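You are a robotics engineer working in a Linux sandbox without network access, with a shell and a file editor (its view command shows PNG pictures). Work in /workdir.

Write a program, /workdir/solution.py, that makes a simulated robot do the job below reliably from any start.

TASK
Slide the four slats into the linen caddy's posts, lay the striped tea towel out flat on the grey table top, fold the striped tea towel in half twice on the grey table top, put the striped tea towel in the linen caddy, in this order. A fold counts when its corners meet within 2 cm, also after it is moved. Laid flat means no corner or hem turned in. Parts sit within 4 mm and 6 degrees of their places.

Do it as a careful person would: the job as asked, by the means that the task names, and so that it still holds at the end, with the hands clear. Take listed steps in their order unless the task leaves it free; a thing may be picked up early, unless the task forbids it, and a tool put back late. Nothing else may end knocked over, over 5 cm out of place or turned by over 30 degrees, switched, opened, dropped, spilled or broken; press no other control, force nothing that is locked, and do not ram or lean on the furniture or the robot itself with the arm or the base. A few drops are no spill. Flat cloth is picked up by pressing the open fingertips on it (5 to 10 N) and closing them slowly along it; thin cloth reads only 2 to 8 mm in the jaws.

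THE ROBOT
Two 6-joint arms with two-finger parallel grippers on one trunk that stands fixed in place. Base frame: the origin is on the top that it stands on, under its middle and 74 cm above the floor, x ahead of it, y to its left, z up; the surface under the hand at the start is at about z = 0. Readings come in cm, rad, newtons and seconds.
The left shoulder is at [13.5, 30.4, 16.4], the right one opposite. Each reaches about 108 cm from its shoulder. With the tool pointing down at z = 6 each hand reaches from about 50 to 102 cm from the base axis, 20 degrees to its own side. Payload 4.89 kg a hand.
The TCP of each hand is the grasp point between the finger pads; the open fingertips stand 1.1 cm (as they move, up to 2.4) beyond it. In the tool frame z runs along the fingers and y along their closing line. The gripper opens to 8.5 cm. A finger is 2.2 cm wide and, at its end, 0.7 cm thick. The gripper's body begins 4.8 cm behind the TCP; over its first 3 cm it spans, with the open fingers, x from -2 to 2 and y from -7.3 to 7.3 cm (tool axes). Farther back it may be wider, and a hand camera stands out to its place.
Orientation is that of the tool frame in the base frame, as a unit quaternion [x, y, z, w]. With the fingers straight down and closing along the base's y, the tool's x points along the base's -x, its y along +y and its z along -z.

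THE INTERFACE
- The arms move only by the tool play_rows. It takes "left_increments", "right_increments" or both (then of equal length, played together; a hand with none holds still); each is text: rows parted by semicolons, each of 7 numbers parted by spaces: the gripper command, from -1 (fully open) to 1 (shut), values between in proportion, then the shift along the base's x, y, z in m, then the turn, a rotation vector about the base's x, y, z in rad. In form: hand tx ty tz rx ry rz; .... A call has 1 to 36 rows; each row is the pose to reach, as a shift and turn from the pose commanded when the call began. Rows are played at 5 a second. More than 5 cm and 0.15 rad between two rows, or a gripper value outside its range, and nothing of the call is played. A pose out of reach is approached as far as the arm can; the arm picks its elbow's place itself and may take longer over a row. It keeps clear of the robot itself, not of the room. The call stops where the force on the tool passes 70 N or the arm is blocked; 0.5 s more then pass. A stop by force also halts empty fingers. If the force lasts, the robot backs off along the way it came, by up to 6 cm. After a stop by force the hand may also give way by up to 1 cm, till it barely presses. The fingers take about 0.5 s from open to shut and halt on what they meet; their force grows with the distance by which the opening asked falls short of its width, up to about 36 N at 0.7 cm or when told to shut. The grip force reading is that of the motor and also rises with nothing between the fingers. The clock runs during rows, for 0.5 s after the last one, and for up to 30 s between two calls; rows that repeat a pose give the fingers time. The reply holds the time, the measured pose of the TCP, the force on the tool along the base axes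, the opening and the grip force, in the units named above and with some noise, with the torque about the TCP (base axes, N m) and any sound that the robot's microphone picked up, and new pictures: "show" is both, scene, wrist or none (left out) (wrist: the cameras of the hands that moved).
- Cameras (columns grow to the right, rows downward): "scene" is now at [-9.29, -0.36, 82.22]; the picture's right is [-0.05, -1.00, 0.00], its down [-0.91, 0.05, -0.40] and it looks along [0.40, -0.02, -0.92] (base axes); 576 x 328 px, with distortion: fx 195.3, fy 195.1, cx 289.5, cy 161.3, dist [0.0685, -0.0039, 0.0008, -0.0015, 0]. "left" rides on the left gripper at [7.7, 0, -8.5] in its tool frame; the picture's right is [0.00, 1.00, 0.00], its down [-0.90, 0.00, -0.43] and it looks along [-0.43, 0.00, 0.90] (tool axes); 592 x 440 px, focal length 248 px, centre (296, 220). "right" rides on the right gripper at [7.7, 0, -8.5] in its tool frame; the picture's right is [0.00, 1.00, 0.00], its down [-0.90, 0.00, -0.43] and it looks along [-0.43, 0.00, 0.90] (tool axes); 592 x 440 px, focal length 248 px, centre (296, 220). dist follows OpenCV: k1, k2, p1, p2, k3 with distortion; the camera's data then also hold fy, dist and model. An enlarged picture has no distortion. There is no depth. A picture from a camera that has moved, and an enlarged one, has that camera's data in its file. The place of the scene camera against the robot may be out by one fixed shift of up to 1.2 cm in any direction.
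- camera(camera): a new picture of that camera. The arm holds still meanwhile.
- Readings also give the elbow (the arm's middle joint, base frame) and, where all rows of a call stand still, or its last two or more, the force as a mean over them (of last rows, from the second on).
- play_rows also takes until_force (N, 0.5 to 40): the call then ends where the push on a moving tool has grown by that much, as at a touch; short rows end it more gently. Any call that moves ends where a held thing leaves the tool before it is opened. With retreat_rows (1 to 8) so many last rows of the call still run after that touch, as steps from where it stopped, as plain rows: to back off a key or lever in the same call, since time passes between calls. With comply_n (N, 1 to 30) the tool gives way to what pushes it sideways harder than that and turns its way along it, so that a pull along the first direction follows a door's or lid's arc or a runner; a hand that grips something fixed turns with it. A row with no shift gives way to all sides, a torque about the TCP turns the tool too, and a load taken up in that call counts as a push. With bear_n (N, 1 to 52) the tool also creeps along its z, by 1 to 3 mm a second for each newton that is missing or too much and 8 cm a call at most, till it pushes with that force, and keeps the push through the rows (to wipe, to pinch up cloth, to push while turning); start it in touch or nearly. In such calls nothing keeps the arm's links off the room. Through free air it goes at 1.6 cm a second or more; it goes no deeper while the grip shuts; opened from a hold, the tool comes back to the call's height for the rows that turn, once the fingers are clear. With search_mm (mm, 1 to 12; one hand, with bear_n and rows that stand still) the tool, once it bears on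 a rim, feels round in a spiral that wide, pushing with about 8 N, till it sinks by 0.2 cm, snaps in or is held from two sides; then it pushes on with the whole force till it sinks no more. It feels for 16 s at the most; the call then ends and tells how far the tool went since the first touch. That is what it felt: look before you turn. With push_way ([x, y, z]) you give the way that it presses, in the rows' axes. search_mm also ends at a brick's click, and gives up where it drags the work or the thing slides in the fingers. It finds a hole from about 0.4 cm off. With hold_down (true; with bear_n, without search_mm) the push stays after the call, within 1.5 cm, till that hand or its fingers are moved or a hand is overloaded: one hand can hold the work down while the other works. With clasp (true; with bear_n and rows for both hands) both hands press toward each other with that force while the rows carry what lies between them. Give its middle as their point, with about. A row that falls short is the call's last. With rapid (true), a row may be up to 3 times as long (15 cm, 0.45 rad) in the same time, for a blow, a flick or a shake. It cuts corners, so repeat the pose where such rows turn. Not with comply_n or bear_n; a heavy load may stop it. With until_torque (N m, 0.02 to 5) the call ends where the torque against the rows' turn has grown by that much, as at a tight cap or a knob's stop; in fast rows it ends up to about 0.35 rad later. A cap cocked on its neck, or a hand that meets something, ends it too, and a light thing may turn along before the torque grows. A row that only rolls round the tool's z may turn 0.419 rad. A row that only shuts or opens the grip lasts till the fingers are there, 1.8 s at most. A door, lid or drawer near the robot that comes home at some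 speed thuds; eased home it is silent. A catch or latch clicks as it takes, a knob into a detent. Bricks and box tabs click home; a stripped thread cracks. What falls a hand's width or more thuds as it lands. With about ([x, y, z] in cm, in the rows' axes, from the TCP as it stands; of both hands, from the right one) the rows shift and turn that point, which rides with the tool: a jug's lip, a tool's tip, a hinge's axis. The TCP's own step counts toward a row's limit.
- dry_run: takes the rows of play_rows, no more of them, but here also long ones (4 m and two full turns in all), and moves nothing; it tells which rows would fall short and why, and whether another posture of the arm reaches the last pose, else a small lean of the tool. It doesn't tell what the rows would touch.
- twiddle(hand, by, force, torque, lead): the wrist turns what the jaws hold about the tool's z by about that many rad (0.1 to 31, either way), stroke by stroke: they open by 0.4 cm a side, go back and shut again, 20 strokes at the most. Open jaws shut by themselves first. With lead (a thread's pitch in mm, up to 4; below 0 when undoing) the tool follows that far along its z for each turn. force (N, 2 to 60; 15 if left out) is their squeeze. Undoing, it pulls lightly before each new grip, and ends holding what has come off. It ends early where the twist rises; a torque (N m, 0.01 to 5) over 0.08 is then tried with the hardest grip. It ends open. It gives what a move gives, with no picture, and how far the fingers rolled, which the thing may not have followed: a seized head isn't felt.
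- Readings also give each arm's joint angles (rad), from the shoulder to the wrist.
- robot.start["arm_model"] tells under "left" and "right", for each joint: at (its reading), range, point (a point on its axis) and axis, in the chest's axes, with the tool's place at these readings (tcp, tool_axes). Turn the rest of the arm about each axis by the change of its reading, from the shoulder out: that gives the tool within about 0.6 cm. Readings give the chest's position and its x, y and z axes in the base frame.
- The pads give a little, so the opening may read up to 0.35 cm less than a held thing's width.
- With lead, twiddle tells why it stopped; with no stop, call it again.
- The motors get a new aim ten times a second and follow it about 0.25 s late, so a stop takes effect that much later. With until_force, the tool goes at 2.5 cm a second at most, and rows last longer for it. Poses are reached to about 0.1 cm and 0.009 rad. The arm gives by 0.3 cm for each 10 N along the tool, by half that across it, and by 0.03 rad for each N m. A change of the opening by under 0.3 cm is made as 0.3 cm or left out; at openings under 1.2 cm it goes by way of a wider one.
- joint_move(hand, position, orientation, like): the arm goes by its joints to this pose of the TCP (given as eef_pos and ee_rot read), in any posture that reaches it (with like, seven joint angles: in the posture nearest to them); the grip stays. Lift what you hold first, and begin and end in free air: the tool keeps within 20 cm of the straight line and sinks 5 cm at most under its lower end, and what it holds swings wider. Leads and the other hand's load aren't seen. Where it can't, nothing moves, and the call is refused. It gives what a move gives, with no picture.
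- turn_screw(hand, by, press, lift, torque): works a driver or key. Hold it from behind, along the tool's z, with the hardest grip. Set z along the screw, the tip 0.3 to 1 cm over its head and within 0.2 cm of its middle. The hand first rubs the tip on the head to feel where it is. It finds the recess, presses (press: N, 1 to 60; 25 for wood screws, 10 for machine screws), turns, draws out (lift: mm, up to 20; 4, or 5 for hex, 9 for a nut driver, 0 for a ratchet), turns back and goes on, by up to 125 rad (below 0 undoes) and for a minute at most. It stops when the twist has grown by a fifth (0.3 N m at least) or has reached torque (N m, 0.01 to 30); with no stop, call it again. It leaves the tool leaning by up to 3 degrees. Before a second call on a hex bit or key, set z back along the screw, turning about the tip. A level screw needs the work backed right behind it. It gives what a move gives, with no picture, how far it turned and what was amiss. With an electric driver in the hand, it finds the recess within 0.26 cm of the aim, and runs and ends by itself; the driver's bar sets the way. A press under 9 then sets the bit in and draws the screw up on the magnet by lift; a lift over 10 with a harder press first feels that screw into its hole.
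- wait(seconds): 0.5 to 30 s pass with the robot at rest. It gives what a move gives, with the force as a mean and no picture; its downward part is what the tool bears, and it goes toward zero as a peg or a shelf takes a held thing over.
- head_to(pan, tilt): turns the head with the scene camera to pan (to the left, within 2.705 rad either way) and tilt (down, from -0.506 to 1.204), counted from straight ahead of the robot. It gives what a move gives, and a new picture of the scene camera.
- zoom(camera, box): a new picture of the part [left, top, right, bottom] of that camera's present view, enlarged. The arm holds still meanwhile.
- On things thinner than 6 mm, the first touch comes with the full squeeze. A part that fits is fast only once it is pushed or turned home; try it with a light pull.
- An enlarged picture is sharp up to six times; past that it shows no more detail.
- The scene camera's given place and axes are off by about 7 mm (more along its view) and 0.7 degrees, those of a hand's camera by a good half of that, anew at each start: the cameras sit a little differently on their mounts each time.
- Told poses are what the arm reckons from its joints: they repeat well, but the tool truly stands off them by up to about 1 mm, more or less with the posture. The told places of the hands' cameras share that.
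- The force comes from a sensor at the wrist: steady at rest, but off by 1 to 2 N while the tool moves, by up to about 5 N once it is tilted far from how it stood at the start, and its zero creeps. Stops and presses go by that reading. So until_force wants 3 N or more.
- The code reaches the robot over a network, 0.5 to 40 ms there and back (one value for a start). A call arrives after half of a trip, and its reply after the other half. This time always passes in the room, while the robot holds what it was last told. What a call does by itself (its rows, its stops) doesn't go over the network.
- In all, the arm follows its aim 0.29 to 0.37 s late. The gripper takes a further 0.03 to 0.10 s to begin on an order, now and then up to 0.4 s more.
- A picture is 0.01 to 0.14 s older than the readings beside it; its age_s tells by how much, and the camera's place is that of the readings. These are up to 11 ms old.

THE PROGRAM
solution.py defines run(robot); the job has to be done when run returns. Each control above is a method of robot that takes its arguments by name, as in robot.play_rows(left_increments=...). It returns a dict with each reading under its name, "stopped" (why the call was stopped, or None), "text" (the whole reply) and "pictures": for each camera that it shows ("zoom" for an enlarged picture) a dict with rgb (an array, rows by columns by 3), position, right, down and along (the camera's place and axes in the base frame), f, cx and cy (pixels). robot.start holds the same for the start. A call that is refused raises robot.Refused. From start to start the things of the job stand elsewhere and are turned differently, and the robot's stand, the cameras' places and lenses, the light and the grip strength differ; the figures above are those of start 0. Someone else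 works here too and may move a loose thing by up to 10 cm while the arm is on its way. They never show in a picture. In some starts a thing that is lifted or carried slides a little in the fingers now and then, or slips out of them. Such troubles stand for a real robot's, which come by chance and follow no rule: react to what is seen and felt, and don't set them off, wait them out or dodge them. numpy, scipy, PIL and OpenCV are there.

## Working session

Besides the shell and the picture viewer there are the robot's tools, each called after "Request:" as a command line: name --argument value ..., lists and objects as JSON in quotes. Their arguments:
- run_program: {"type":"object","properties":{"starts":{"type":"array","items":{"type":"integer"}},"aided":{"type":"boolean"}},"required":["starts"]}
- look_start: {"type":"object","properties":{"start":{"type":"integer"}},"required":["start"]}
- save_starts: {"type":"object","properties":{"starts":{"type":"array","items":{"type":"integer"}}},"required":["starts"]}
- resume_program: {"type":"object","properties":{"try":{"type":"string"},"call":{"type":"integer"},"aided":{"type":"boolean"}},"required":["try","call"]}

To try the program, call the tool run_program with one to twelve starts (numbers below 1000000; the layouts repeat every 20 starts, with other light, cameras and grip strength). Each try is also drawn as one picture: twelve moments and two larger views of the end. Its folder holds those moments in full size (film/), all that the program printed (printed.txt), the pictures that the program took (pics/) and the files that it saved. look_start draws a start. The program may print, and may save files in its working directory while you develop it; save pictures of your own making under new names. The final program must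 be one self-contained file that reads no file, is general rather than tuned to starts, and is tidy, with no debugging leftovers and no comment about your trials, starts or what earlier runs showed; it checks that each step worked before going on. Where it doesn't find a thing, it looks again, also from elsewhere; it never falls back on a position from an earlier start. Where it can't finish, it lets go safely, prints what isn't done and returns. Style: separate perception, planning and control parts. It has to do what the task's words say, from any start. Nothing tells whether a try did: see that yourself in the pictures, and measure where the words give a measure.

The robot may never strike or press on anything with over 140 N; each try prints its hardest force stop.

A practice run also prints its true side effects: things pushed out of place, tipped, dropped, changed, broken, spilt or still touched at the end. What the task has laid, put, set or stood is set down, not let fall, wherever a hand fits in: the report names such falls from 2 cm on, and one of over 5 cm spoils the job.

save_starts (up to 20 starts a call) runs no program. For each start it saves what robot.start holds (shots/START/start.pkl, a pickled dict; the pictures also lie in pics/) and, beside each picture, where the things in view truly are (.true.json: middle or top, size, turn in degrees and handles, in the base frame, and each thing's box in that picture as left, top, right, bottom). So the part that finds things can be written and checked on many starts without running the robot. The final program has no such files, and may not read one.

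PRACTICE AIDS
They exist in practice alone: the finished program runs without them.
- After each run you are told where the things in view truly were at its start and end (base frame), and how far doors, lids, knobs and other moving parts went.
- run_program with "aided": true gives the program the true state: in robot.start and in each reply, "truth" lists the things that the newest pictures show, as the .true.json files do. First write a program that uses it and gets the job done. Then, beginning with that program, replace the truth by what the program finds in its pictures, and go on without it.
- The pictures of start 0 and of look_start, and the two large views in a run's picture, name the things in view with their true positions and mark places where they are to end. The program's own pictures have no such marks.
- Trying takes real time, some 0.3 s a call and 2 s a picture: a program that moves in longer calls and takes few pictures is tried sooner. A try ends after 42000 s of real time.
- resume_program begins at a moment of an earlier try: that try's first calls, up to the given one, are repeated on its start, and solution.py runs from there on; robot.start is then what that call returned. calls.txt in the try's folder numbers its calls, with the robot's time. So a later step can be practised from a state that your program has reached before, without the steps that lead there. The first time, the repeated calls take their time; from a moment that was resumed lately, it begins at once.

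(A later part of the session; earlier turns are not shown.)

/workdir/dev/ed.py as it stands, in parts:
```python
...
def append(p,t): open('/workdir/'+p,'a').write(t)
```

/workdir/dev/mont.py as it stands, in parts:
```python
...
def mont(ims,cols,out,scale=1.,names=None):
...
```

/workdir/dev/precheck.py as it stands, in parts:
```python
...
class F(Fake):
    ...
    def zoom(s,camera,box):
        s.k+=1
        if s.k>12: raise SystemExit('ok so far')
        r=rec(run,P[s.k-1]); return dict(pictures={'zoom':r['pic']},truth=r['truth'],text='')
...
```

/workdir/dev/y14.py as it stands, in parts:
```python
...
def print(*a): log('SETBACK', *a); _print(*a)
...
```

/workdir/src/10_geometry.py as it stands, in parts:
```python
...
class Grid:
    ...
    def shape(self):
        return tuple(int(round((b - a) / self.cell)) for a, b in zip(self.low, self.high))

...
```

Request:
run_program --starts '[300,301,302,303,304,305,306,307,308,309,310,311]'

```text
start 300: the program ran to its end; ended at 549 s after 286 calls; force stops 0; side effects: none; picture: runs/095_start300/film.png
truly, at the start (base frame, cm): linen caddy middle [49.2, 16.6, 3.2], turned 97.0 degrees; long green slat middle [45.5, 32.9, 3.3], turned 180.0 degrees; short green slat middle [45.5, 36.3, 3.3], turned 180.0 degrees; short green slat middle [45.5, 39.7, 3.3], turned 180.0 degrees; long green slat middle [45.5, 43.1, 3.3], turned 180.0 degrees; striped tea towel middle [44.3, -17.4, 2.1], its own corners [[32.4, -19.8, 0.1], [35.9, -10.3, 0.1], [41.0, -10.1, 0.1], [53.1, -24.0, 0.1]], 21% lying open; grey table top top [27.0, -1.0, 0.0], turned 90.0 degrees; linen caddy top [49.2, 16.6, 0.8], turned 97.0 degrees; slat rack middle [45.5, 38.0, 1.1], turned 90.0 degrees
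truly, at the end (base frame, cm): linen caddy middle [49.2, 16.6, 3.2], turned 97.0 degrees; long green slat middle [50.6, 5.7, 3.3], turned -173.0 degrees; short green slat middle [63.0, 18.4, 3.3], turned 97.0 degrees; short green slat middle [35.4, 14.9, 3.3], turned 97.0 degrees; long green slat middle [47.8, 27.4, 3.3], turned -173.0 degrees; striped tea towel middle [49.9, 17.5, 1.5], its own corners [[37.2, 20.8, 1.2], [37.2, 21.1, 2.0], [37.2, 21.2, 0.9], [37.5, 21.2, 1.1]], 26% lying open; grey table top top [27.0, -1.0, 0.0], turned 90.0 degrees; linen caddy top [49.2, 16.6, 0.8], turned 97.0 degrees; slat rack middle [45.5, 38.0, 1.1], turned 90.0 degrees
Done: the folded towel lies in the finished caddy.

start 301: the program ran to its end; ended at 790 s after 388 calls; force stops 0; side effects: none; picture: runs/095_start301/film.png
truly, at the start (base frame, cm): linen caddy middle [46.4, 8.1, 3.2], turned 91.0 degrees; long green slat middle [46.7, 23.8, 3.3], turned -177.0 degrees; short green slat middle [46.6, 27.2, 3.3], turned -177.0 degrees; short green slat middle [46.4, 30.5, 3.3], turned -177.0 degrees; long green slat middle [46.2, 33.9, 3.3], turned -177.0 degrees; striped tea towel middle [44.3, -27.4, 2.1], its own corners [[32.4, -29.8, 0.1], [35.9, -20.3, 0.1], [41.0, -20.1, 0.1], [53.1, -34.0, 0.1]], 21% lying open; grey table top top [27.0, -11.0, 0.0], turned 90.0 degrees; linen caddy top [46.4, 8.1, 0.8], turned 91.0 degrees; slat rack middle [46.5, 28.9, 1.1], turned 93.0 degrees
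truly, at the end (base frame, cm): linen caddy middle [46.3, 8.1, 3.2], turned 91.0 degrees; long green slat middle [46.5, -2.8, 3.3], turned -179.0 degrees; short green slat middle [60.2, 8.3, 3.3], turned -89.0 degrees; short green slat middle [32.3, 7.8, 3.3], turned -89.0 degrees; long green slat middle [46.2, 19.1, 3.3], turned -179.0 degrees; striped tea towel middle [47.1, 9.0, 1.5], its own corners [[34.4, 12.9, 1.1], [34.8, 13.5, 1.8], [34.8, 13.4, 0.9], [35.5, 13.3, 1.1]], 26% lying open; grey table top top [27.0, -11.0, 0.0], turned 90.0 degrees; linen caddy top [46.3, 8.1, 0.8], turned 91.0 degrees; slat rack middle [46.5, 28.9, 1.1], turned 93.0 degrees
Done: the folded towel lies in the finished caddy.

start 302: the program ran to its end; ended at 623 s after 316 calls; force stops 0; side effects: none; picture: runs/095_start302/film.png
truly, at the start (base frame, cm): linen caddy middle [46.8, 7.6, 3.2], turned 90.0 degrees; long green slat middle [46.1, 24.2, 3.3], turned 174.0 degrees; short green slat middle [46.5, 27.6, 3.3], turned 174.0 degrees; short green slat middle [46.9, 30.9, 3.3], turned 174.0 degrees; long green slat middle [47.2, 34.3, 3.3], turned 174.0 degrees; striped tea towel middle [44.3, -27.4, 2.1], its own corners [[32.4, -29.8, 0.1], [35.9, -20.3, 0.1], [41.0, -20.1, 0.1], [53.1, -34.0, 0.1]], 21% lying open; grey table top top [27.0, -11.0, 0.0], turned 90.0 degrees; linen caddy top [46.8, 7.6, 0.8], turned 90.0 degrees; slat rack middle [46.7, 29.3, 1.1], turned 84.0 degrees
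truly, at the end (base frame, cm): linen caddy middle [46.7, 7.6, 3.2], turned 91.0 degrees; long green slat middle [46.7, -3.4, 3.3], turned -180.0 degrees; short green slat middle [60.6, 7.6, 3.3], turned 91.0 degrees; short green slat middle [32.7, 7.4, 3.3], turned 90.0 degrees; long green slat middle [46.6, 18.6, 3.3], turned -179.0 degrees; striped tea towel middle [47.1, 8.3, 1.3], its own corners [[35.0, 14.0, 2.1], [35.2, 12.7, 1.3], [35.7, 13.6, 1.1], [34.8, 13.9, 0.9]], 27% lying open; grey table top top [27.0, -11.0, 0.0], turned 90.0 degrees; linen caddy top [46.7, 7.6, 0.8], turned 91.0 degrees; slat rack middle [46.7, 29.3, 1.1], turned 84.0 degrees
Done: the folded towel lies in the finished caddy.

start 303: the program ran to its end; ended at 680 s after 362 calls; force stops 0; side effects: none; picture: runs/095_start303/film.png
truly, at the start (base frame, cm): linen caddy middle [46.7, 8.1, 3.2], turned 89.0 degrees; long green slat middle [48.4, 23.8, 3.3], turned -178.0 degrees; short green slat middle [48.3, 27.2, 3.3], turned -178.0 degrees; short green slat middle [48.2, 30.6, 3.3], turned -178.0 degrees; long green slat middle [48.1, 34.0, 3.3], turned -178.0 degrees; striped tea towel middle [44.3, -27.4, 2.1], its own corners [[32.4, -29.8, 0.1], [35.9, -20.3, 0.1], [41.0, -20.1, 0.1], [53.1, -34.0, 0.1]], 21% lying open; grey table top top [27.0, -11.0, 0.0], turned 90.0 degrees; linen caddy top [46.7, 8.1, 0.8], turned 89.0 degrees; slat rack middle [48.2, 28.9, 1.1], turned 92.0 degrees
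truly, at the end (base frame, cm): linen caddy middle [46.7, 8.1, 3.2], turned 89.0 degrees; long green slat middle [46.7, -2.9, 3.3], turned 179.0 degrees; short green slat middle [60.7, 7.8, 3.3], turned -91.0 degrees; short green slat middle [32.8, 8.3, 3.3], turned -91.0 degrees; long green slat middle [47.0, 19.0, 3.3], turned 179.0 degrees; striped tea towel middle [46.6, 9.1, 1.5], its own corners [[34.7, 14.5, 1.3], [35.4, 14.4, 1.7], [34.5, 15.3, 0.9], [34.8, 14.9, 1.1]], 26% lying open; grey table top top [27.0, -11.0, 0.0], turned 90.0 degrees; linen caddy top [46.7, 8.1, 0.8], turned 89.0 degrees; slat rack middle [48.2, 29.0, 1.1], turned 92.0 degrees
Setback: stopped in row 5 (left hand): the held thing left the tool; the commanded pose is now the measured one
Done: the folded towel lies in the finished caddy.

start 304: the program ran to its end; ended at 610 s after 314 calls; force stops 0; side effects: none; picture: runs/095_start304/film.png
truly, at the start (base frame, cm): linen caddy middle [54.1, 16.8, 3.2], turned 93.0 degrees; long green slat middle [47.8, 34.2, 3.3], turned -173.0 degrees; short green slat middle [47.4, 37.6, 3.3], turned -173.0 degrees; short green slat middle [47.0, 41.0, 3.3], turned -173.0 degrees; long green slat middle [46.6, 44.3, 3.3], turned -173.0 degrees; striped tea towel middle [49.3, -17.4, 2.1], its own corners [[37.4, -19.8, 0.1], [40.9, -10.3, 0.1], [46.0, -10.1, 0.1], [58.1, -24.0, 0.1]], 21% lying open; grey table top top [32.0, -1.0, 0.0], turned 90.0 degrees; linen caddy top [54.1, 16.8, 0.8], turned 93.0 degrees; slat rack middle [47.2, 39.3, 1.1], turned 97.0 degrees
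truly, at the end (base frame, cm): linen caddy middle [54.1, 16.9, 3.2], turned 92.0 degrees; long green slat middle [54.7, 6.0, 3.3], turned -177.0 degrees; short green slat middle [68.0, 17.4, 3.3], turned -88.0 degrees; short green slat middle [40.1, 16.5, 3.3], turned -88.0 degrees; long green slat middle [53.6, 27.9, 3.3], turned -177.0 degrees; striped tea towel middle [54.4, 17.5, 1.2], its own corners [[42.0, 23.1, 2.0], [42.1, 23.1, 1.6], [42.5, 22.2, 1.2], [42.4, 22.4, 1.1]], 27% lying open; grey table top top [32.0, -1.0, 0.0], turned 90.0 degrees; linen caddy top [54.1, 16.9, 0.8], turned 92.0 degrees; slat rack middle [47.2, 39.4, 1.1], turned 97.0 degrees
Done: the folded towel lies in the finished caddy.

start 305: the program ran to its end; ended at 684 s after 335 calls; force stops 0; side effects: none; picture: runs/095_start305/film.png
truly, at the start (base frame, cm): linen caddy middle [45.5, 7.5, 3.2], turned 90.0 degrees; long green slat middle [42.3, 23.8, 3.3], turned 176.0 degrees; short green slat middle [42.6, 27.2, 3.3], turned 176.0 degrees; short green slat middle [42.8, 30.6, 3.3], turned 176.0 degrees; long green slat middle [43.0, 34.0, 3.3], turned 176.0 degrees; striped tea towel middle [44.3, -27.4, 2.1], its own corners [[32.4, -29.8, 0.1], [35.9, -20.3, 0.1], [41.0, -20.1, 0.1], [53.1, -34.0, 0.1]], 21% lying open; grey table top top [27.0, -11.0, 0.0], turned 90.0 degrees; linen caddy top [45.5, 7.5, 0.8], turned 90.0 degrees; slat rack middle [42.7, 28.9, 1.1], turned 86.0 degrees
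truly, at the end (base frame, cm): linen caddy middle [45.5, 7.4, 3.2], turned 90.0 degrees; long green slat middle [45.4, -3.7, 3.3], turned 180.0 degrees; short green slat middle [59.4, 7.1, 3.3], turned 90.0 degrees; short green slat middle [31.5, 7.2, 3.3], turned 90.0 degrees; long green slat middle [45.5, 18.3, 3.3], turned 180.0 degrees; striped tea towel middle [45.3, 8.1, 1.3], its own corners [[33.2, 13.0, 1.5], [33.8, 13.7, 1.9], [32.8, 12.7, 0.9], [32.9, 13.1, 1.2]], 27% lying open; grey table top top [27.0, -11.0, 0.0], turned 90.0 degrees; linen caddy top [45.5, 7.4, 0.8], turned 90.0 degrees; slat rack middle [42.7, 28.7, 1.1], turned 86.0 degrees
Done: the folded towel lies in the finished caddy.

start 306: the program ran to its end; ended at 620 s after 305 calls; force stops 0; side effects: none; picture: runs/095_start306/film.png
truly, at the start (base frame, cm): linen caddy middle [45.5, 7.5, 3.2], turned 90.0 degrees; long green slat middle [44.4, 23.2, 3.3], turned -176.0 degrees; short green slat middle [44.2, 26.6, 3.3], turned -176.0 degrees; short green slat middle [44.0, 30.0, 3.3], turned -176.0 degrees; long green slat middle [43.8, 33.4, 3.3], turned -176.0 degrees; striped tea towel middle [44.3, -27.4, 2.1], its own corners [[32.4, -29.8, 0.1], [35.9, -20.3, 0.1], [41.0, -20.1, 0.1], [53.1, -34.0, 0.1]], 21% lying open; grey table top top [27.0, -11.0, 0.0], turned 90.0 degrees; linen caddy top [45.5, 7.5, 0.8], turned 90.0 degrees; slat rack middle [44.1, 28.3, 1.1], turned 94.0 degrees
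truly, at the end (base frame, cm): linen caddy middle [45.5, 7.4, 3.2], turned 90.0 degrees; long green slat middle [45.4, -3.6, 3.3], turned -180.0 degrees; short green slat middle [59.5, 7.4, 3.3], turned -90.0 degrees; short green slat middle [31.6, 7.4, 3.3], turned -90.0 degrees; long green slat middle [45.4, 18.4, 3.3], turned -180.0 degrees; striped tea towel middle [45.9, 8.1, 1.2], its own corners [[34.2, 13.6, 1.9], [34.3, 13.5, 1.7], [34.0, 13.8, 1.1], [33.9, 14.0, 0.9]], 27% lying open; grey table top top [27.0, -11.0, 0.0], turned 90.0 degrees; linen caddy top [45.5, 7.4, 0.8], turned 90.0 degrees; slat rack middle [44.1, 28.3, 1.1], turned 94.0 degrees
Done: the folded towel lies in the finished caddy.

start 307: the program ran to its end; ended at 569 s after 291 calls; force stops 0; side effects: none; picture: runs/095_start307/film.png
truly, at the start (base frame, cm): linen caddy middle [40.5, 7.5, 3.2], turned 90.0 degrees; long green slat middle [42.6, 23.0, 3.3], turned -178.0 degrees; short green slat middle [42.5, 26.4, 3.3], turned -178.0 degrees; short green slat middle [42.4, 29.8, 3.3], turned -178.0 degrees; long green slat middle [42.3, 33.2, 3.3], turned -178.0 degrees; striped tea towel middle [39.3, -27.4, 2.1], its own corners [[27.4, -29.8, 0.1], [30.9, -20.3, 0.1], [36.0, -20.1, 0.1], [48.1, -34.0, 0.1]], 21% lying open; grey table top top [22.0, -11.0, 0.0], turned 90.0 degrees; linen caddy top [40.5, 7.5, 0.8], turned 90.0 degrees; slat rack middle [42.4, 28.1, 1.1], turned 92.0 degrees
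truly, at the end (base frame, cm): linen caddy middle [40.5, 7.5, 3.2], turned 90.0 degrees; long green slat middle [40.5, -3.5, 3.3], turned 180.0 degrees; short green slat middle [54.4, 7.5, 3.3], turned -90.0 degrees; short green slat middle [26.5, 7.6, 3.3], turned -90.0 degrees; long green slat middle [40.4, 18.5, 3.3], turned 180.0 degrees; striped tea towel middle [41.1, 8.8, 1.6], its own corners [[28.4, 13.9, 1.3], [28.9, 14.0, 1.4], [29.1, 14.4, 0.9], [29.5, 13.9, 1.1]], 25% lying open; grey table top top [22.0, -11.0, 0.0], turned 90.0 degrees; linen caddy top [40.5, 7.5, 0.8], turned 90.0 degrees; slat rack middle [42.4, 28.1, 1.1], turned 92.0 degrees
Done: the folded towel lies in the finished caddy.

start 308: the program ran to its end; ended at 603 s after 315 calls; force stops 0; side effects: none; picture: runs/095_start308/film.png
truly, at the start (base frame, cm): linen caddy middle [48.4, 7.9, 3.2], turned 92.0 degrees; long green slat middle [44.3, 23.7, 3.3], turned -179.0 degrees; short green slat middle [44.3, 27.1, 3.3], turned -179.0 degrees; short green slat middle [44.2, 30.5, 3.3], turned -179.0 degrees; long green slat middle [44.2, 33.9, 3.3], turned -179.0 degrees; striped tea towel middle [44.3, -27.4, 2.1], its own corners [[32.4, -29.8, 0.1], [35.9, -20.3, 0.1], [41.0, -20.1, 0.1], [53.1, -34.0, 0.1]], 21% lying open; grey table top top [27.0, -11.0, 0.0], turned 90.0 degrees; linen caddy top [48.4, 7.9, 0.8], turned 92.0 degrees; slat rack middle [44.3, 28.8, 1.1], turned 91.0 degrees
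truly, at the end (base frame, cm): linen caddy middle [48.4, 7.9, 3.2], turned 92.0 degrees; long green slat middle [49.1, -3.1, 3.3], turned -178.0 degrees; short green slat middle [62.3, 8.5, 3.3], turned 92.0 degrees; short green slat middle [34.4, 7.3, 3.3], turned 92.0 degrees; long green slat middle [48.0, 18.7, 3.3], turned -178.0 degrees; striped tea towel middle [48.9, 8.4, 1.3], its own corners [[36.6, 13.8, 1.7], [37.1, 14.1, 1.2], [36.9, 13.1, 1.0], [36.8, 13.0, 0.9]], 27% lying open; grey table top top [27.0, -11.0, 0.0], turned 90.0 degrees; linen caddy top [48.4, 7.9, 0.8], turned 92.0 degrees; slat rack middle [44.3, 28.8, 1.1], turned 91.0 degrees
Done: the folded towel lies in the finished caddy.

start 309: the program ran to its end; ended at 653 s after 315 calls; force stops 0; side effects: none; picture: runs/095_start309/film.png
truly, at the start (base frame, cm): linen caddy middle [40.5, 7.5, 3.2], turned 90.0 degrees; long green slat middle [38.7, 22.7, 3.3], turned -179.0 degrees; short green slat middle [38.7, 26.1, 3.3], turned -179.0 degrees; short green slat middle [38.6, 29.5, 3.3], turned -179.0 degrees; long green slat middle [38.6, 32.9, 3.3], turned -179.0 degrees; striped tea towel middle [39.3, -27.4, 2.1], its own corners [[27.4, -29.8, 0.1], [30.9, -20.3, 0.1], [36.0, -20.1, 0.1], [48.1, -34.0, 0.1]], 21% lying open; grey table top top [22.0, -11.0, 0.0], turned 90.0 degrees; linen caddy top [40.5, 7.5, 0.8], turned 90.0 degrees; slat rack middle [38.7, 27.8, 1.1], turned 91.0 degrees
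truly, at the end (base frame, cm): linen caddy middle [40.5, 7.5, 3.2], turned 90.0 degrees; long green slat middle [40.5, -3.5, 3.3], turned 180.0 degrees; short green slat middle [54.5, 7.4, 3.3], turned -90.0 degrees; short green slat middle [26.6, 7.4, 3.3], turned -90.0 degrees; long green slat middle [40.5, 18.5, 3.3], turned 180.0 degrees; striped tea towel middle [41.1, 7.8, 1.3], its own corners [[28.9, 13.6, 2.0], [29.1, 13.5, 1.3], [29.5, 13.2, 1.1], [29.3, 13.4, 0.9]], 27% lying open; grey table top top [22.0, -11.0, 0.0], turned 90.0 degrees; linen caddy top [40.5, 7.5, 0.8], turned 90.0 degrees; slat rack middle [38.7, 27.8, 1.1], turned 91.0 degrees
Done: the folded towel lies in the finished caddy.

start 310: the program ran to its end; ended at 556 s after 287 calls; force stops 0; side effects: none; picture: runs/095_start310/film.png
truly, at the start (base frame, cm): linen caddy middle [45.5, 7.5, 3.2], turned 90.0 degrees; long green slat middle [42.0, 23.6, 3.3], turned 176.0 degrees; short green slat middle [42.3, 27.0, 3.3], turned 176.0 degrees; short green slat middle [42.5, 30.4, 3.3], turned 176.0 degrees; long green slat middle [42.8, 33.8, 3.3], turned 176.0 degrees; striped tea towel middle [44.3, -27.4, 2.1], its own corners [[32.4, -29.8, 0.1], [35.9, -20.3, 0.1], [41.0, -20.1, 0.1], [53.1, -34.0, 0.1]], 21% lying open; grey table top top [27.0, -11.0, 0.0], turned 90.0 degrees; linen caddy top [45.5, 7.5, 0.8], turned 90.0 degrees; slat rack middle [42.4, 28.7, 1.1], turned 86.0 degrees
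truly, at the end (base frame, cm): linen caddy middle [45.5, 7.5, 3.2], turned 90.0 degrees; long green slat middle [45.5, -3.4, 3.3], turned -180.0 degrees; short green slat middle [59.3, 7.5, 3.3], turned 90.0 degrees; short green slat middle [31.4, 7.5, 3.3], turned 90.0 degrees; long green slat middle [45.4, 18.5, 3.3], turned -180.0 degrees; striped tea towel middle [45.8, 8.8, 1.5], its own corners [[33.2, 13.7, 1.3], [33.9, 14.1, 1.5], [33.8, 14.2, 0.9], [34.2, 14.1, 1.1]], 25% lying open; grey table top top [27.0, -11.0, 0.0], turned 90.0 degrees; linen caddy top [45.5, 7.5, 0.8], turned 90.0 degrees; slat rack middle [42.4, 28.8, 1.1], turned 86.0 degrees
Done: the folded towel lies in the finished caddy.

start 311: the program ran to its end; ended at 771 s after 382 calls; force stops 0; side effects: none; picture: runs/095_start311/film.png
truly, at the start (base frame, cm): linen caddy middle [45.5, 7.5, 3.2], turned 90.0 degrees; long green slat middle [42.7, 23.5, 3.3], turned -174.0 degrees; short green slat middle [42.3, 26.9, 3.3], turned -174.0 degrees; short green slat middle [41.9, 30.3, 3.3], turned -174.0 degrees; long green slat middle [41.6, 33.7, 3.3], turned -174.0 degrees; striped tea towel middle [44.3, -27.4, 2.1], its own corners [[32.4, -29.8, 0.1], [35.9, -20.3, 0.1], [41.0, -20.1, 0.1], [53.1, -34.0, 0.1]], 21% lying open; grey table top top [27.0, -11.0, 0.0], turned 90.0 degrees; linen caddy top [45.5, 7.5, 0.8], turned 90.0 degrees; slat rack middle [42.1, 28.6, 1.1], turned 96.0 degrees
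truly, at the end (base frame, cm): linen caddy middle [45.5, 7.5, 3.2], turned 90.0 degrees; long green slat middle [45.6, -3.5, 3.3], turned -180.0 degrees; short green slat middle [59.4, 7.4, 3.3], turned -90.0 degrees; short green slat middle [31.5, 7.4, 3.3], turned -90.0 degrees; long green slat middle [45.5, 18.4, 3.3], turned 180.0 degrees; striped tea towel middle [45.4, 8.1, 1.3], its own corners [[33.6, 13.8, 1.7], [33.8, 13.6, 1.5], [33.7, 13.9, 1.3], [33.4, 13.6, 1.3]], 26% lying open; grey table top top [27.0, -11.0, 0.0], turned 90.0 degrees; linen caddy top [45.5, 7.5, 0.8], turned 90.0 degrees; slat rack middle [42.1, 28.5, 1.1], turned 96.0 degrees
Done: the folded towel lies in the finished caddy.
```

```bash
cd /workdir; cmp solution.py old/final_v1.py && echo same; ls runs/095_start300; ls runs/095_start300/pics | tail -32 | tr '\n' ' '; tail -5 runs/095_start300/calls.txt; cat runs/095_start300/printed.txt
```

```text
same
calls.txt
film
film.png
pics
printed.txt
solution.py
177_zoom.json 177_zoom.png 208_zoom.json 208_zoom.png 234_zoom.json 234_zoom.png 237_zoom.json 237_zoom.png 238_zoom.json 238_zoom.png 242_zoom.json 242_zoom.png 243_zoom.json 243_zoom.png 255_zoom.json 255_zoom.png 262_zoom.json 262_zoom.png 265_zoom.json 265_zoom.png 280_zoom.json 280_zoom.png 299_zoom.json 299_zoom.png 300_zoom.json 300_zoom.png 308_zoom.json 308_zoom.png 329_zoom.json 329_zoom.png 330_zoom.json 330_zoom.png 282 544.9 s play_rows
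283 546.0 s wait
284 546.0 s zoom
285 546.2 s zoom
286 549.3 s play_rows
Done: the folded towel lies in the finished caddy.
```

```bash
cd /workdir; ls runs | tail -15; cmp solution.py old/final_v1.py && echo same; wc -l solution.py; cat dev/mont.py; for d in runs/095_*; do echo $d $(ls $d/pics/*zoom.png | wc -l); done
```

```text
092_start236
093_start227
094_start227
095_start300
095_start301
095_start302
095_start303
095_start304
095_start305
095_start306
095_start307
095_start308
095_start309
095_start310
095_start311
same
2092 solution.py
import sys,cv2,numpy as np,pickle,os
def load(f):
    if f.endswith('.pkl'): return pickle.load(open(f,'rb'))['pic']['rgb'][...,::-1].copy()
    return cv2.imread(f)
def mont(ims,cols,out,scale=1.,names=None):
    h=max(i.shape[0] for i in ims); w=max(i.shape[1] for i in ims)
    rows=(len(ims)+cols-1)//cols
    M=np.zeros((rows*h,cols*w,3),np.uint8)
    for k,i in enumerate(ims):
        y,x=k//cols*h,k%cols*w
        M[y:y+i.shape[0],x:x+i.shape[1]]=i if i.ndim==3 else i[...,None]
        if names: cv2.putText(M,names[k],(x+4,y+int(16/scale)),0,.5/scale,(0,255,255),max(1,int(round(1/scale))))
    if scale!=1: M=cv2.resize(M,None,fx=scale,fy=scale,interpolation=cv2.INTER_AREA)
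    cv2.imwrite(out,M)
if __name__=='__main__':
    out,cols,scale=sys.argv[1],int(sys.argv[2]),float(sys.argv[3]); fs=sys.argv[4:]
    mont([load(f) for f in fs],cols,out,scale,[os.path.basename(f)[:-4] for f in fs])
runs/095_start300 46
runs/095_start301 54
runs/095_start302 47
runs/095_start303 58
runs/095_start304 47
runs/095_start305 48
runs/095_start306 47
runs/095_start307 46
runs/095_start308 51
runs/095_start309 47
runs/095_start310 46
runs/095_start311 62
```

```bash
cd /workdir; cat > /tmp/m.py <<'E'
import sys,glob,cv2
sys.path.insert(0,'dev')
from mont import mont
run=sys.argv[1]
ds=sorted(glob.glob(f'runs/{run}_*'))
for part,name in ((ds[:6],'a'),(ds[6:],'b')):
    ims=[];names=[]
    for d in part:
        z=sorted(glob.glob(d+'/pics/*zoom.png'))
        for k in (-14,-9,-5,-2):
            im=cv2.imread(z[k]); im=cv2.resize(im,(480,int(480*im.shape[0]/im.shape[1])))
            ims.append(im[:330]); names.append(d[-3:]+' '+z[k].split('/')[-1][:3])
    mont(ims,4,f'v/{name}.png',1.,names)
E
python3 /tmp/m.py 095; cat runs/095_start305/printed.txt | tail -40
```

```text
Done: the folded towel lies in the finished caddy.
```

View /workdir/v/a.png

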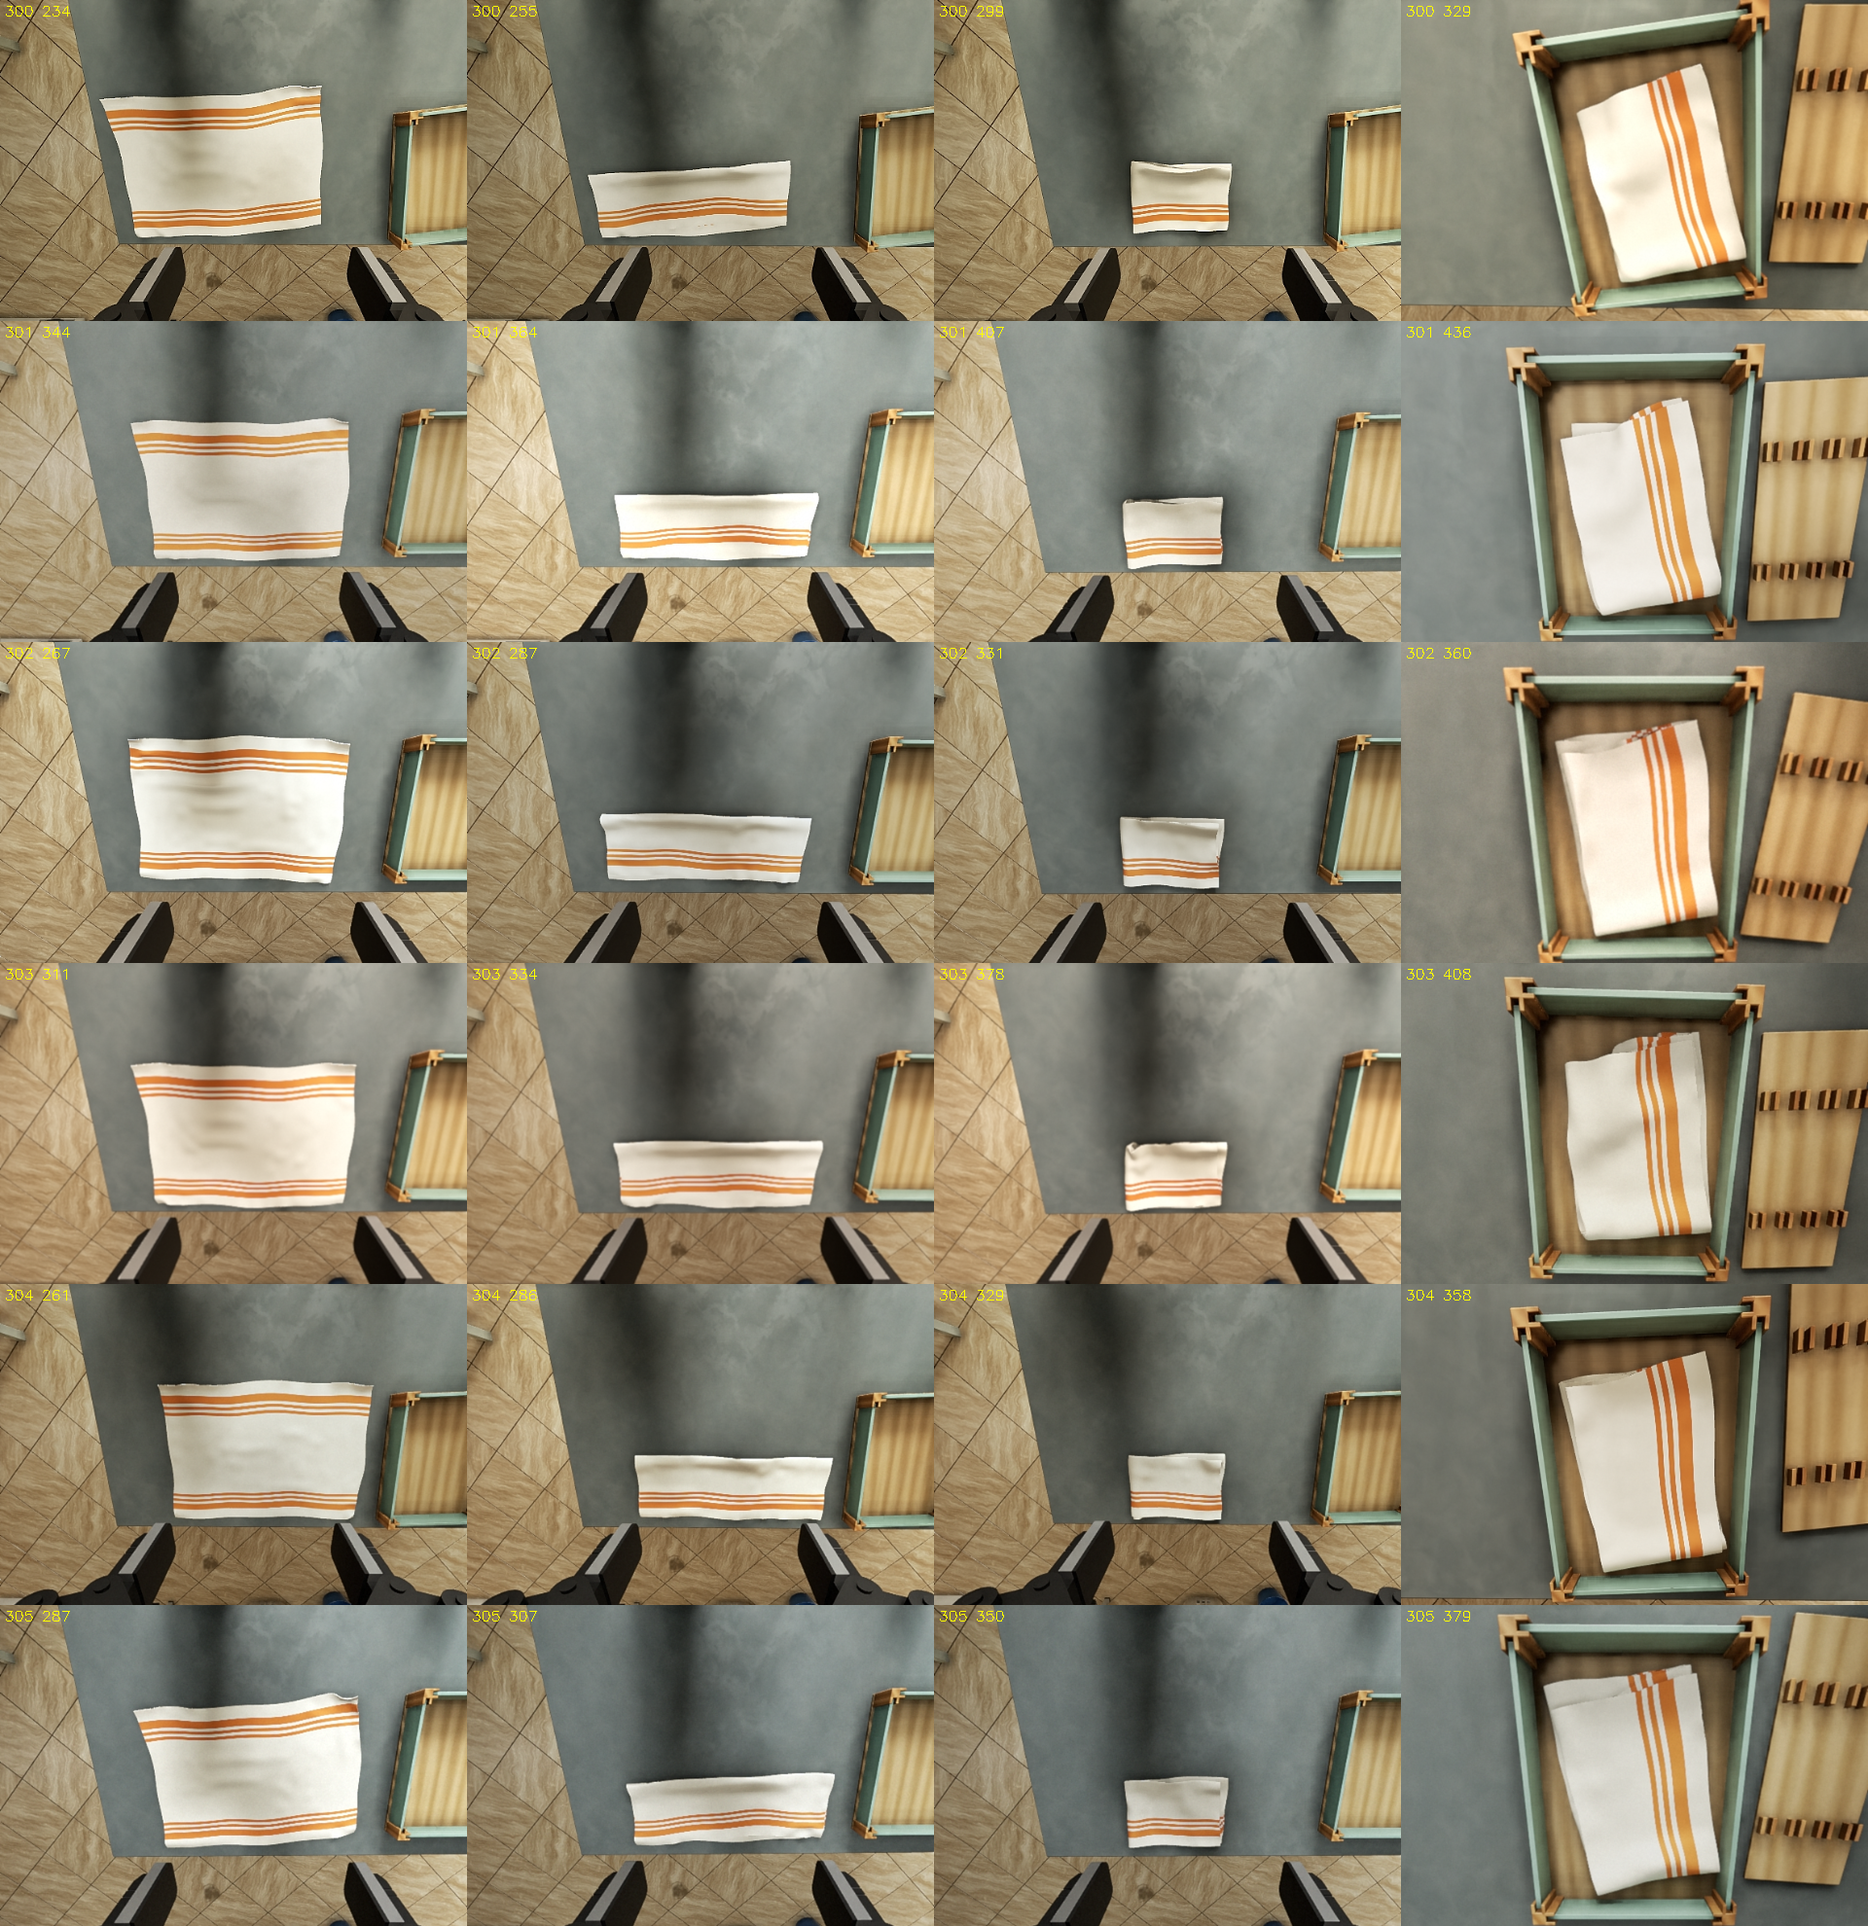

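View /workdir/v/b.png

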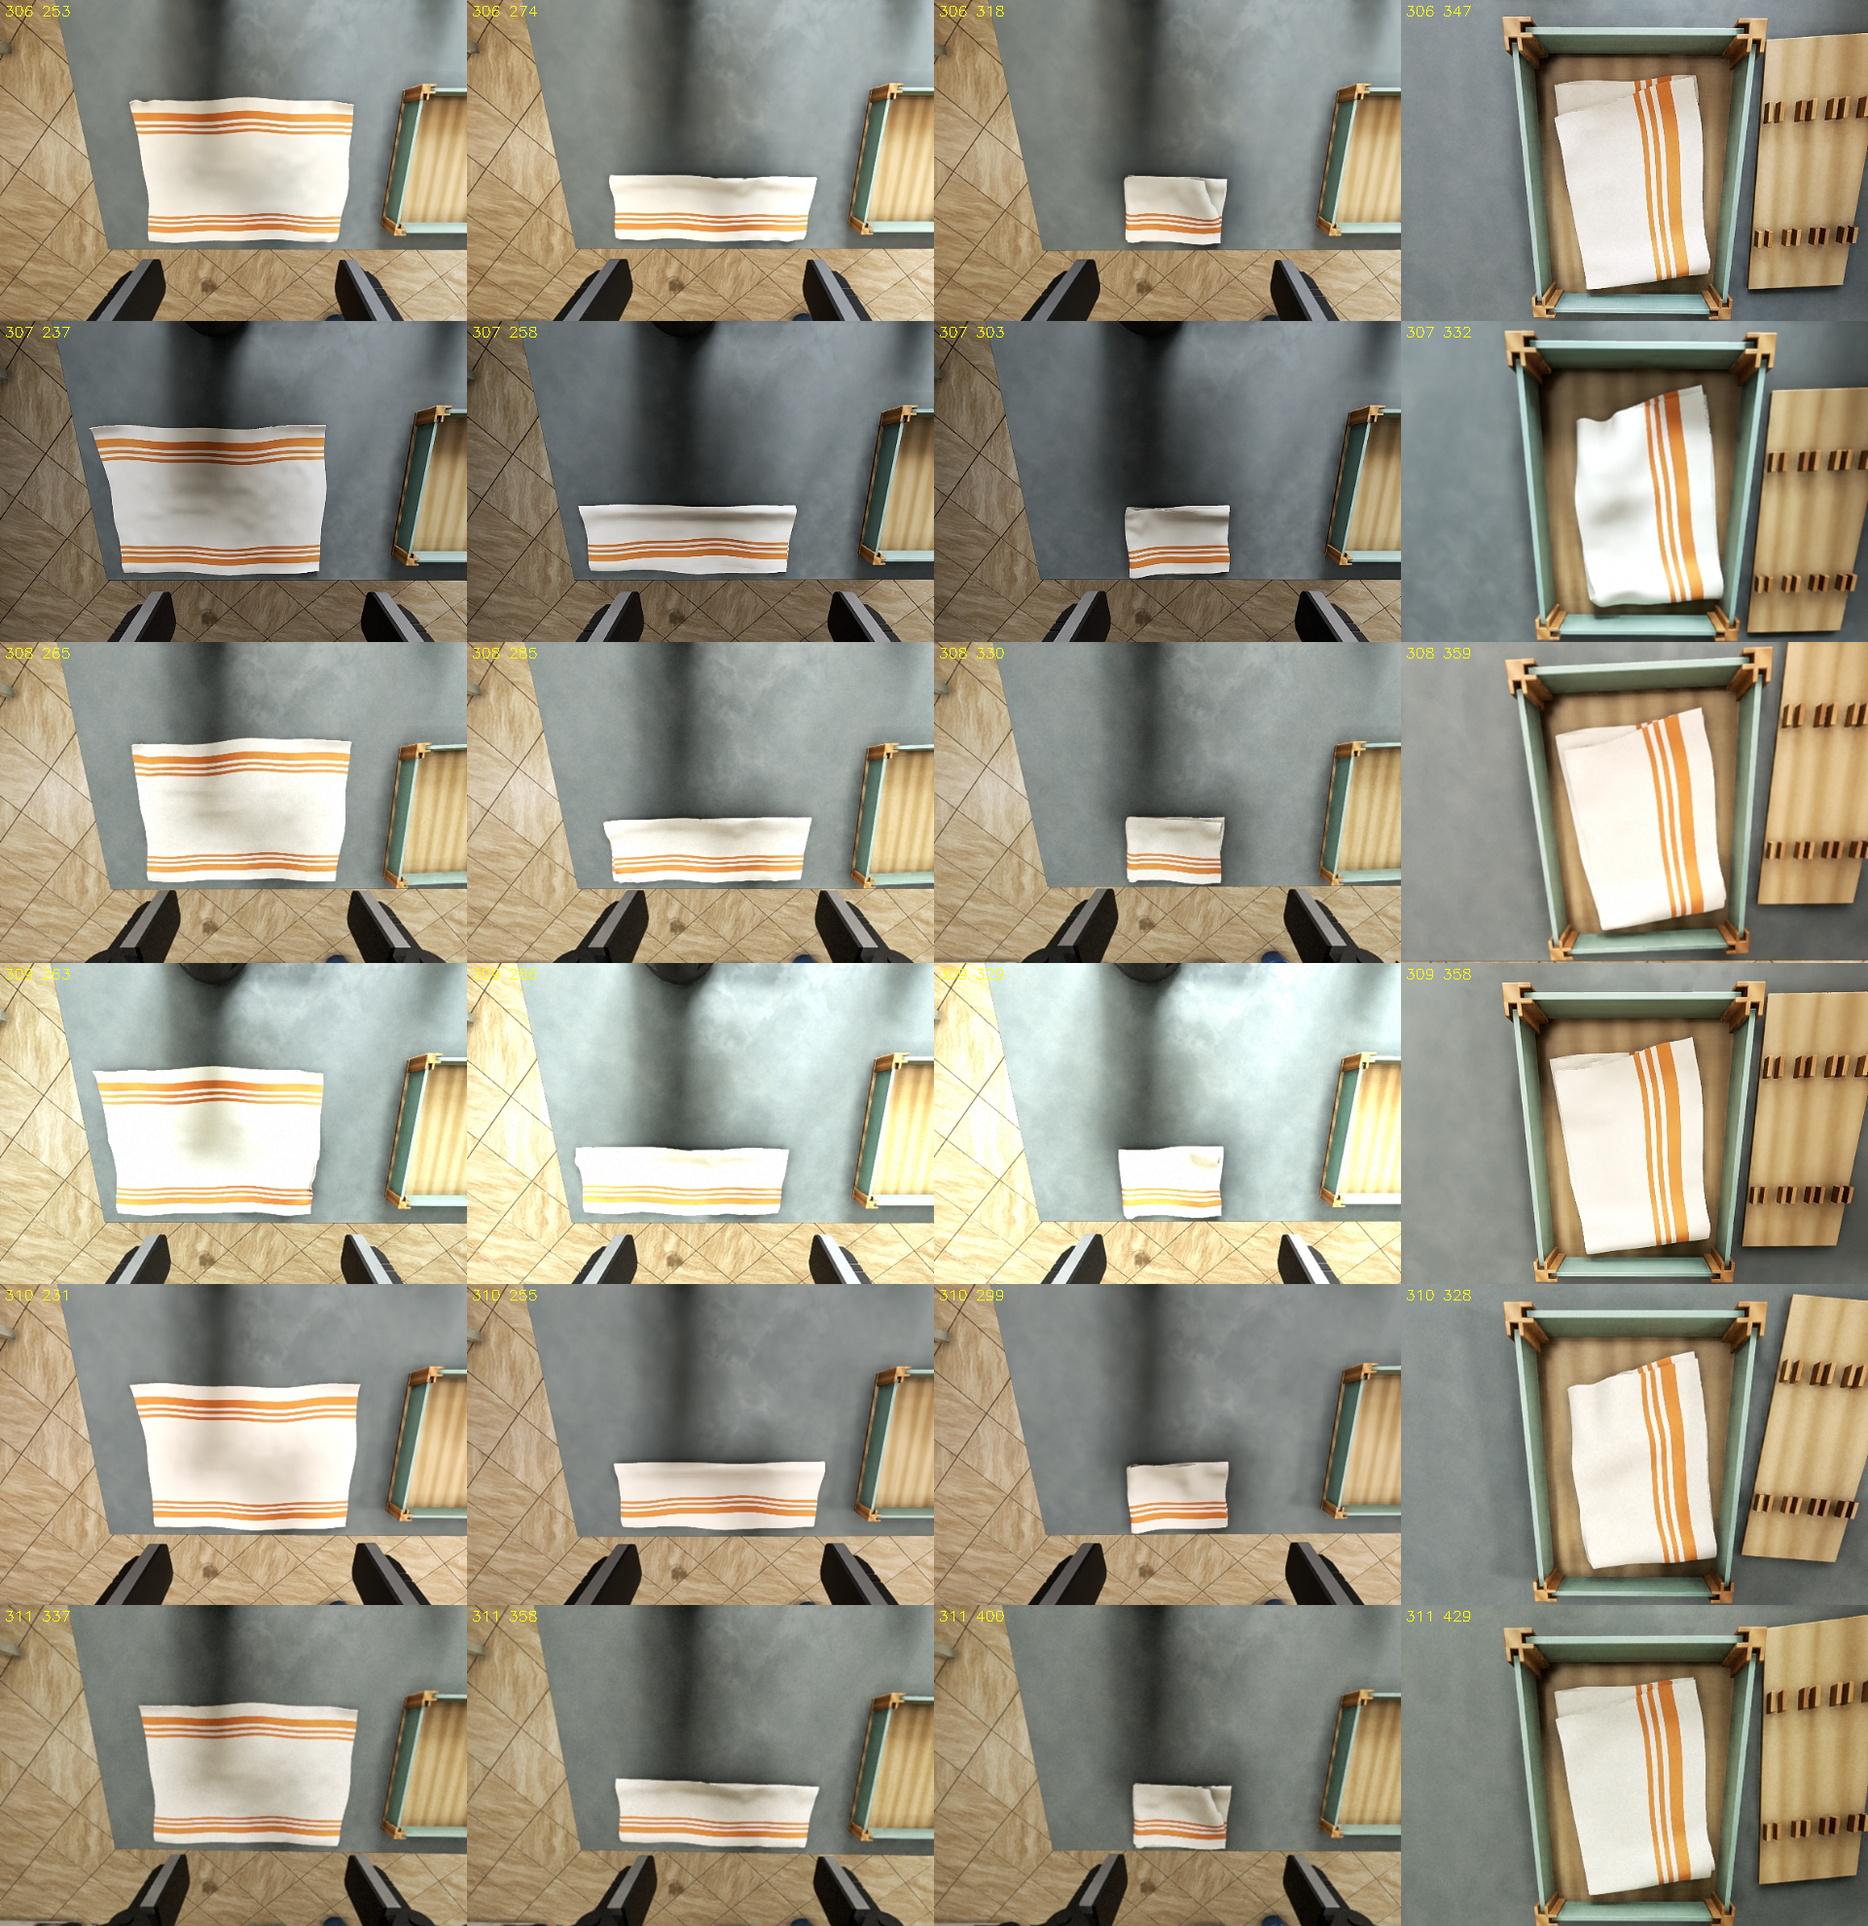

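```bash
cd /workdir; cat > /tmp/m2.py <<'E'
import sys,glob,cv2
sys.path.insert(0,'dev')
from mont import mont
ims=[];names=[]
for s in (306,311,305):
    z=sorted(glob.glob(f'runs/095_start{s}/pics/*zoom.png'))
    for k in (-4,-2,-1):
        im=cv2.imread(z[k]); print(im.shape); im=cv2.resize(im,(640,int(640*im.shape[0]/im.shape[1])))
        ims.append(im); names.append(f'{s} '+z[k].split('/')[-1][:3])
mont(ims,3,'v/a.png',1.,names)
E
python3 /tmp/m2.py; ls src; wc -l src/*; ls dev; cat build.sh
```

```text
(440, 592, 3)
(440, 592, 3)
(440, 592, 3)
(440, 592, 3)
(440, 592, 3)
(440, 592, 3)
(440, 592, 3)
(440, 592, 3)
(440, 592, 3)
00_head.py
10_geometry.py
20_view.py
30_rigid.py
40_cloth.py
50_poses.py
52_slat_plans.py
54_towel_plans.py
60_control.py
70_survey.py
72_slats.py
74_towel.py
90_run.py
   55 src/00_head.py
  107 src/10_geometry.py
   63 src/20_view.py
  306 src/30_rigid.py
  256 src/40_cloth.py
   92 src/50_poses.py
  100 src/52_slat_plans.py
  227 src/54_towel_plans.py
  152 src/60_control.py
  158 src/70_survey.py
  208 src/72_slats.py
  347 src/74_towel.py
   21 src/90_run.py
 2092 total
base0.py
base10.py
base11.py
base12.py
base6.py
base7.py
base8.py
base9.py
common.py
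e.py
e1.py
e2.py
e3.py
e4.py
e5.py
e6.py
e7.py
e8.py
ed.py
harness.py
lg.sh
lib.py
looks.py
lp.sh
mont.py
peeks.py
precheck.py
rep.py
seq.py
set_fold2.pkl
set_hem.pkl
set_stowed.pkl
sh.sh
sl2.py
slatlog.py
smoke.py
smoke6.py
smoke7.py
smoke8.py
t1.py
t10.py
t11.py
t12.py
t13.py
t14.py
t15.py
t16.py
t17.py
t18.py
t19.py
t2.py
t20.py
t21.py
t22.py
t23.py
t24.py
t25.py
t26.py
t27.py
t28.py
t29.py
t3.py
t30.py
t31.py
t32.py
t33.py
t34.py
t35.py
t36.py
t37.py
t38.py
t39.py
t4.py
t40.py
t41.py
t42.py
t43.py
t44.py
t45.py
t46.py
t47.py
t48.py
t49.py
t5.py
t50.py
t51.py
t52.py
t53.py
t54.py
t55.py
t56.py
t6.py
t60.py
t61.py
t62.py
t63.py
t64.py
t65.py
t66.py
t67.py
t68.py
t69.py
t7.py
t70.py
t8.py
t9.py
x1.py
x2.py
x3.py
x4.py
x5.py
x6.py
x7.py
x8.py
y1.py
y10.py
y11.py
y12.py
y13.py
y14.py
y15.py
y2.py
y3.py
y4.py
y5.py
y6.py
y7.py
y8.py
y9.py
z1.py
zbase.py
#!/bin/bash
# usage: build.sh [experiment]   (no argument: the final program)
cd /workdir
if [ -z "$1" ]; then cat src/*.py > solution.py; else cat src/*.py dev/harness.py dev/common.py dev/$1.py > solution.py; fi
python3 -m py_compile solution.py && wc -l solution.py
mkdir -p /tmp/099_start1 && cd /tmp/099_start1 && python3 -c "import runpy; runpy.run_path('/workdir/solution.py')['run']; print('loads')"
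```

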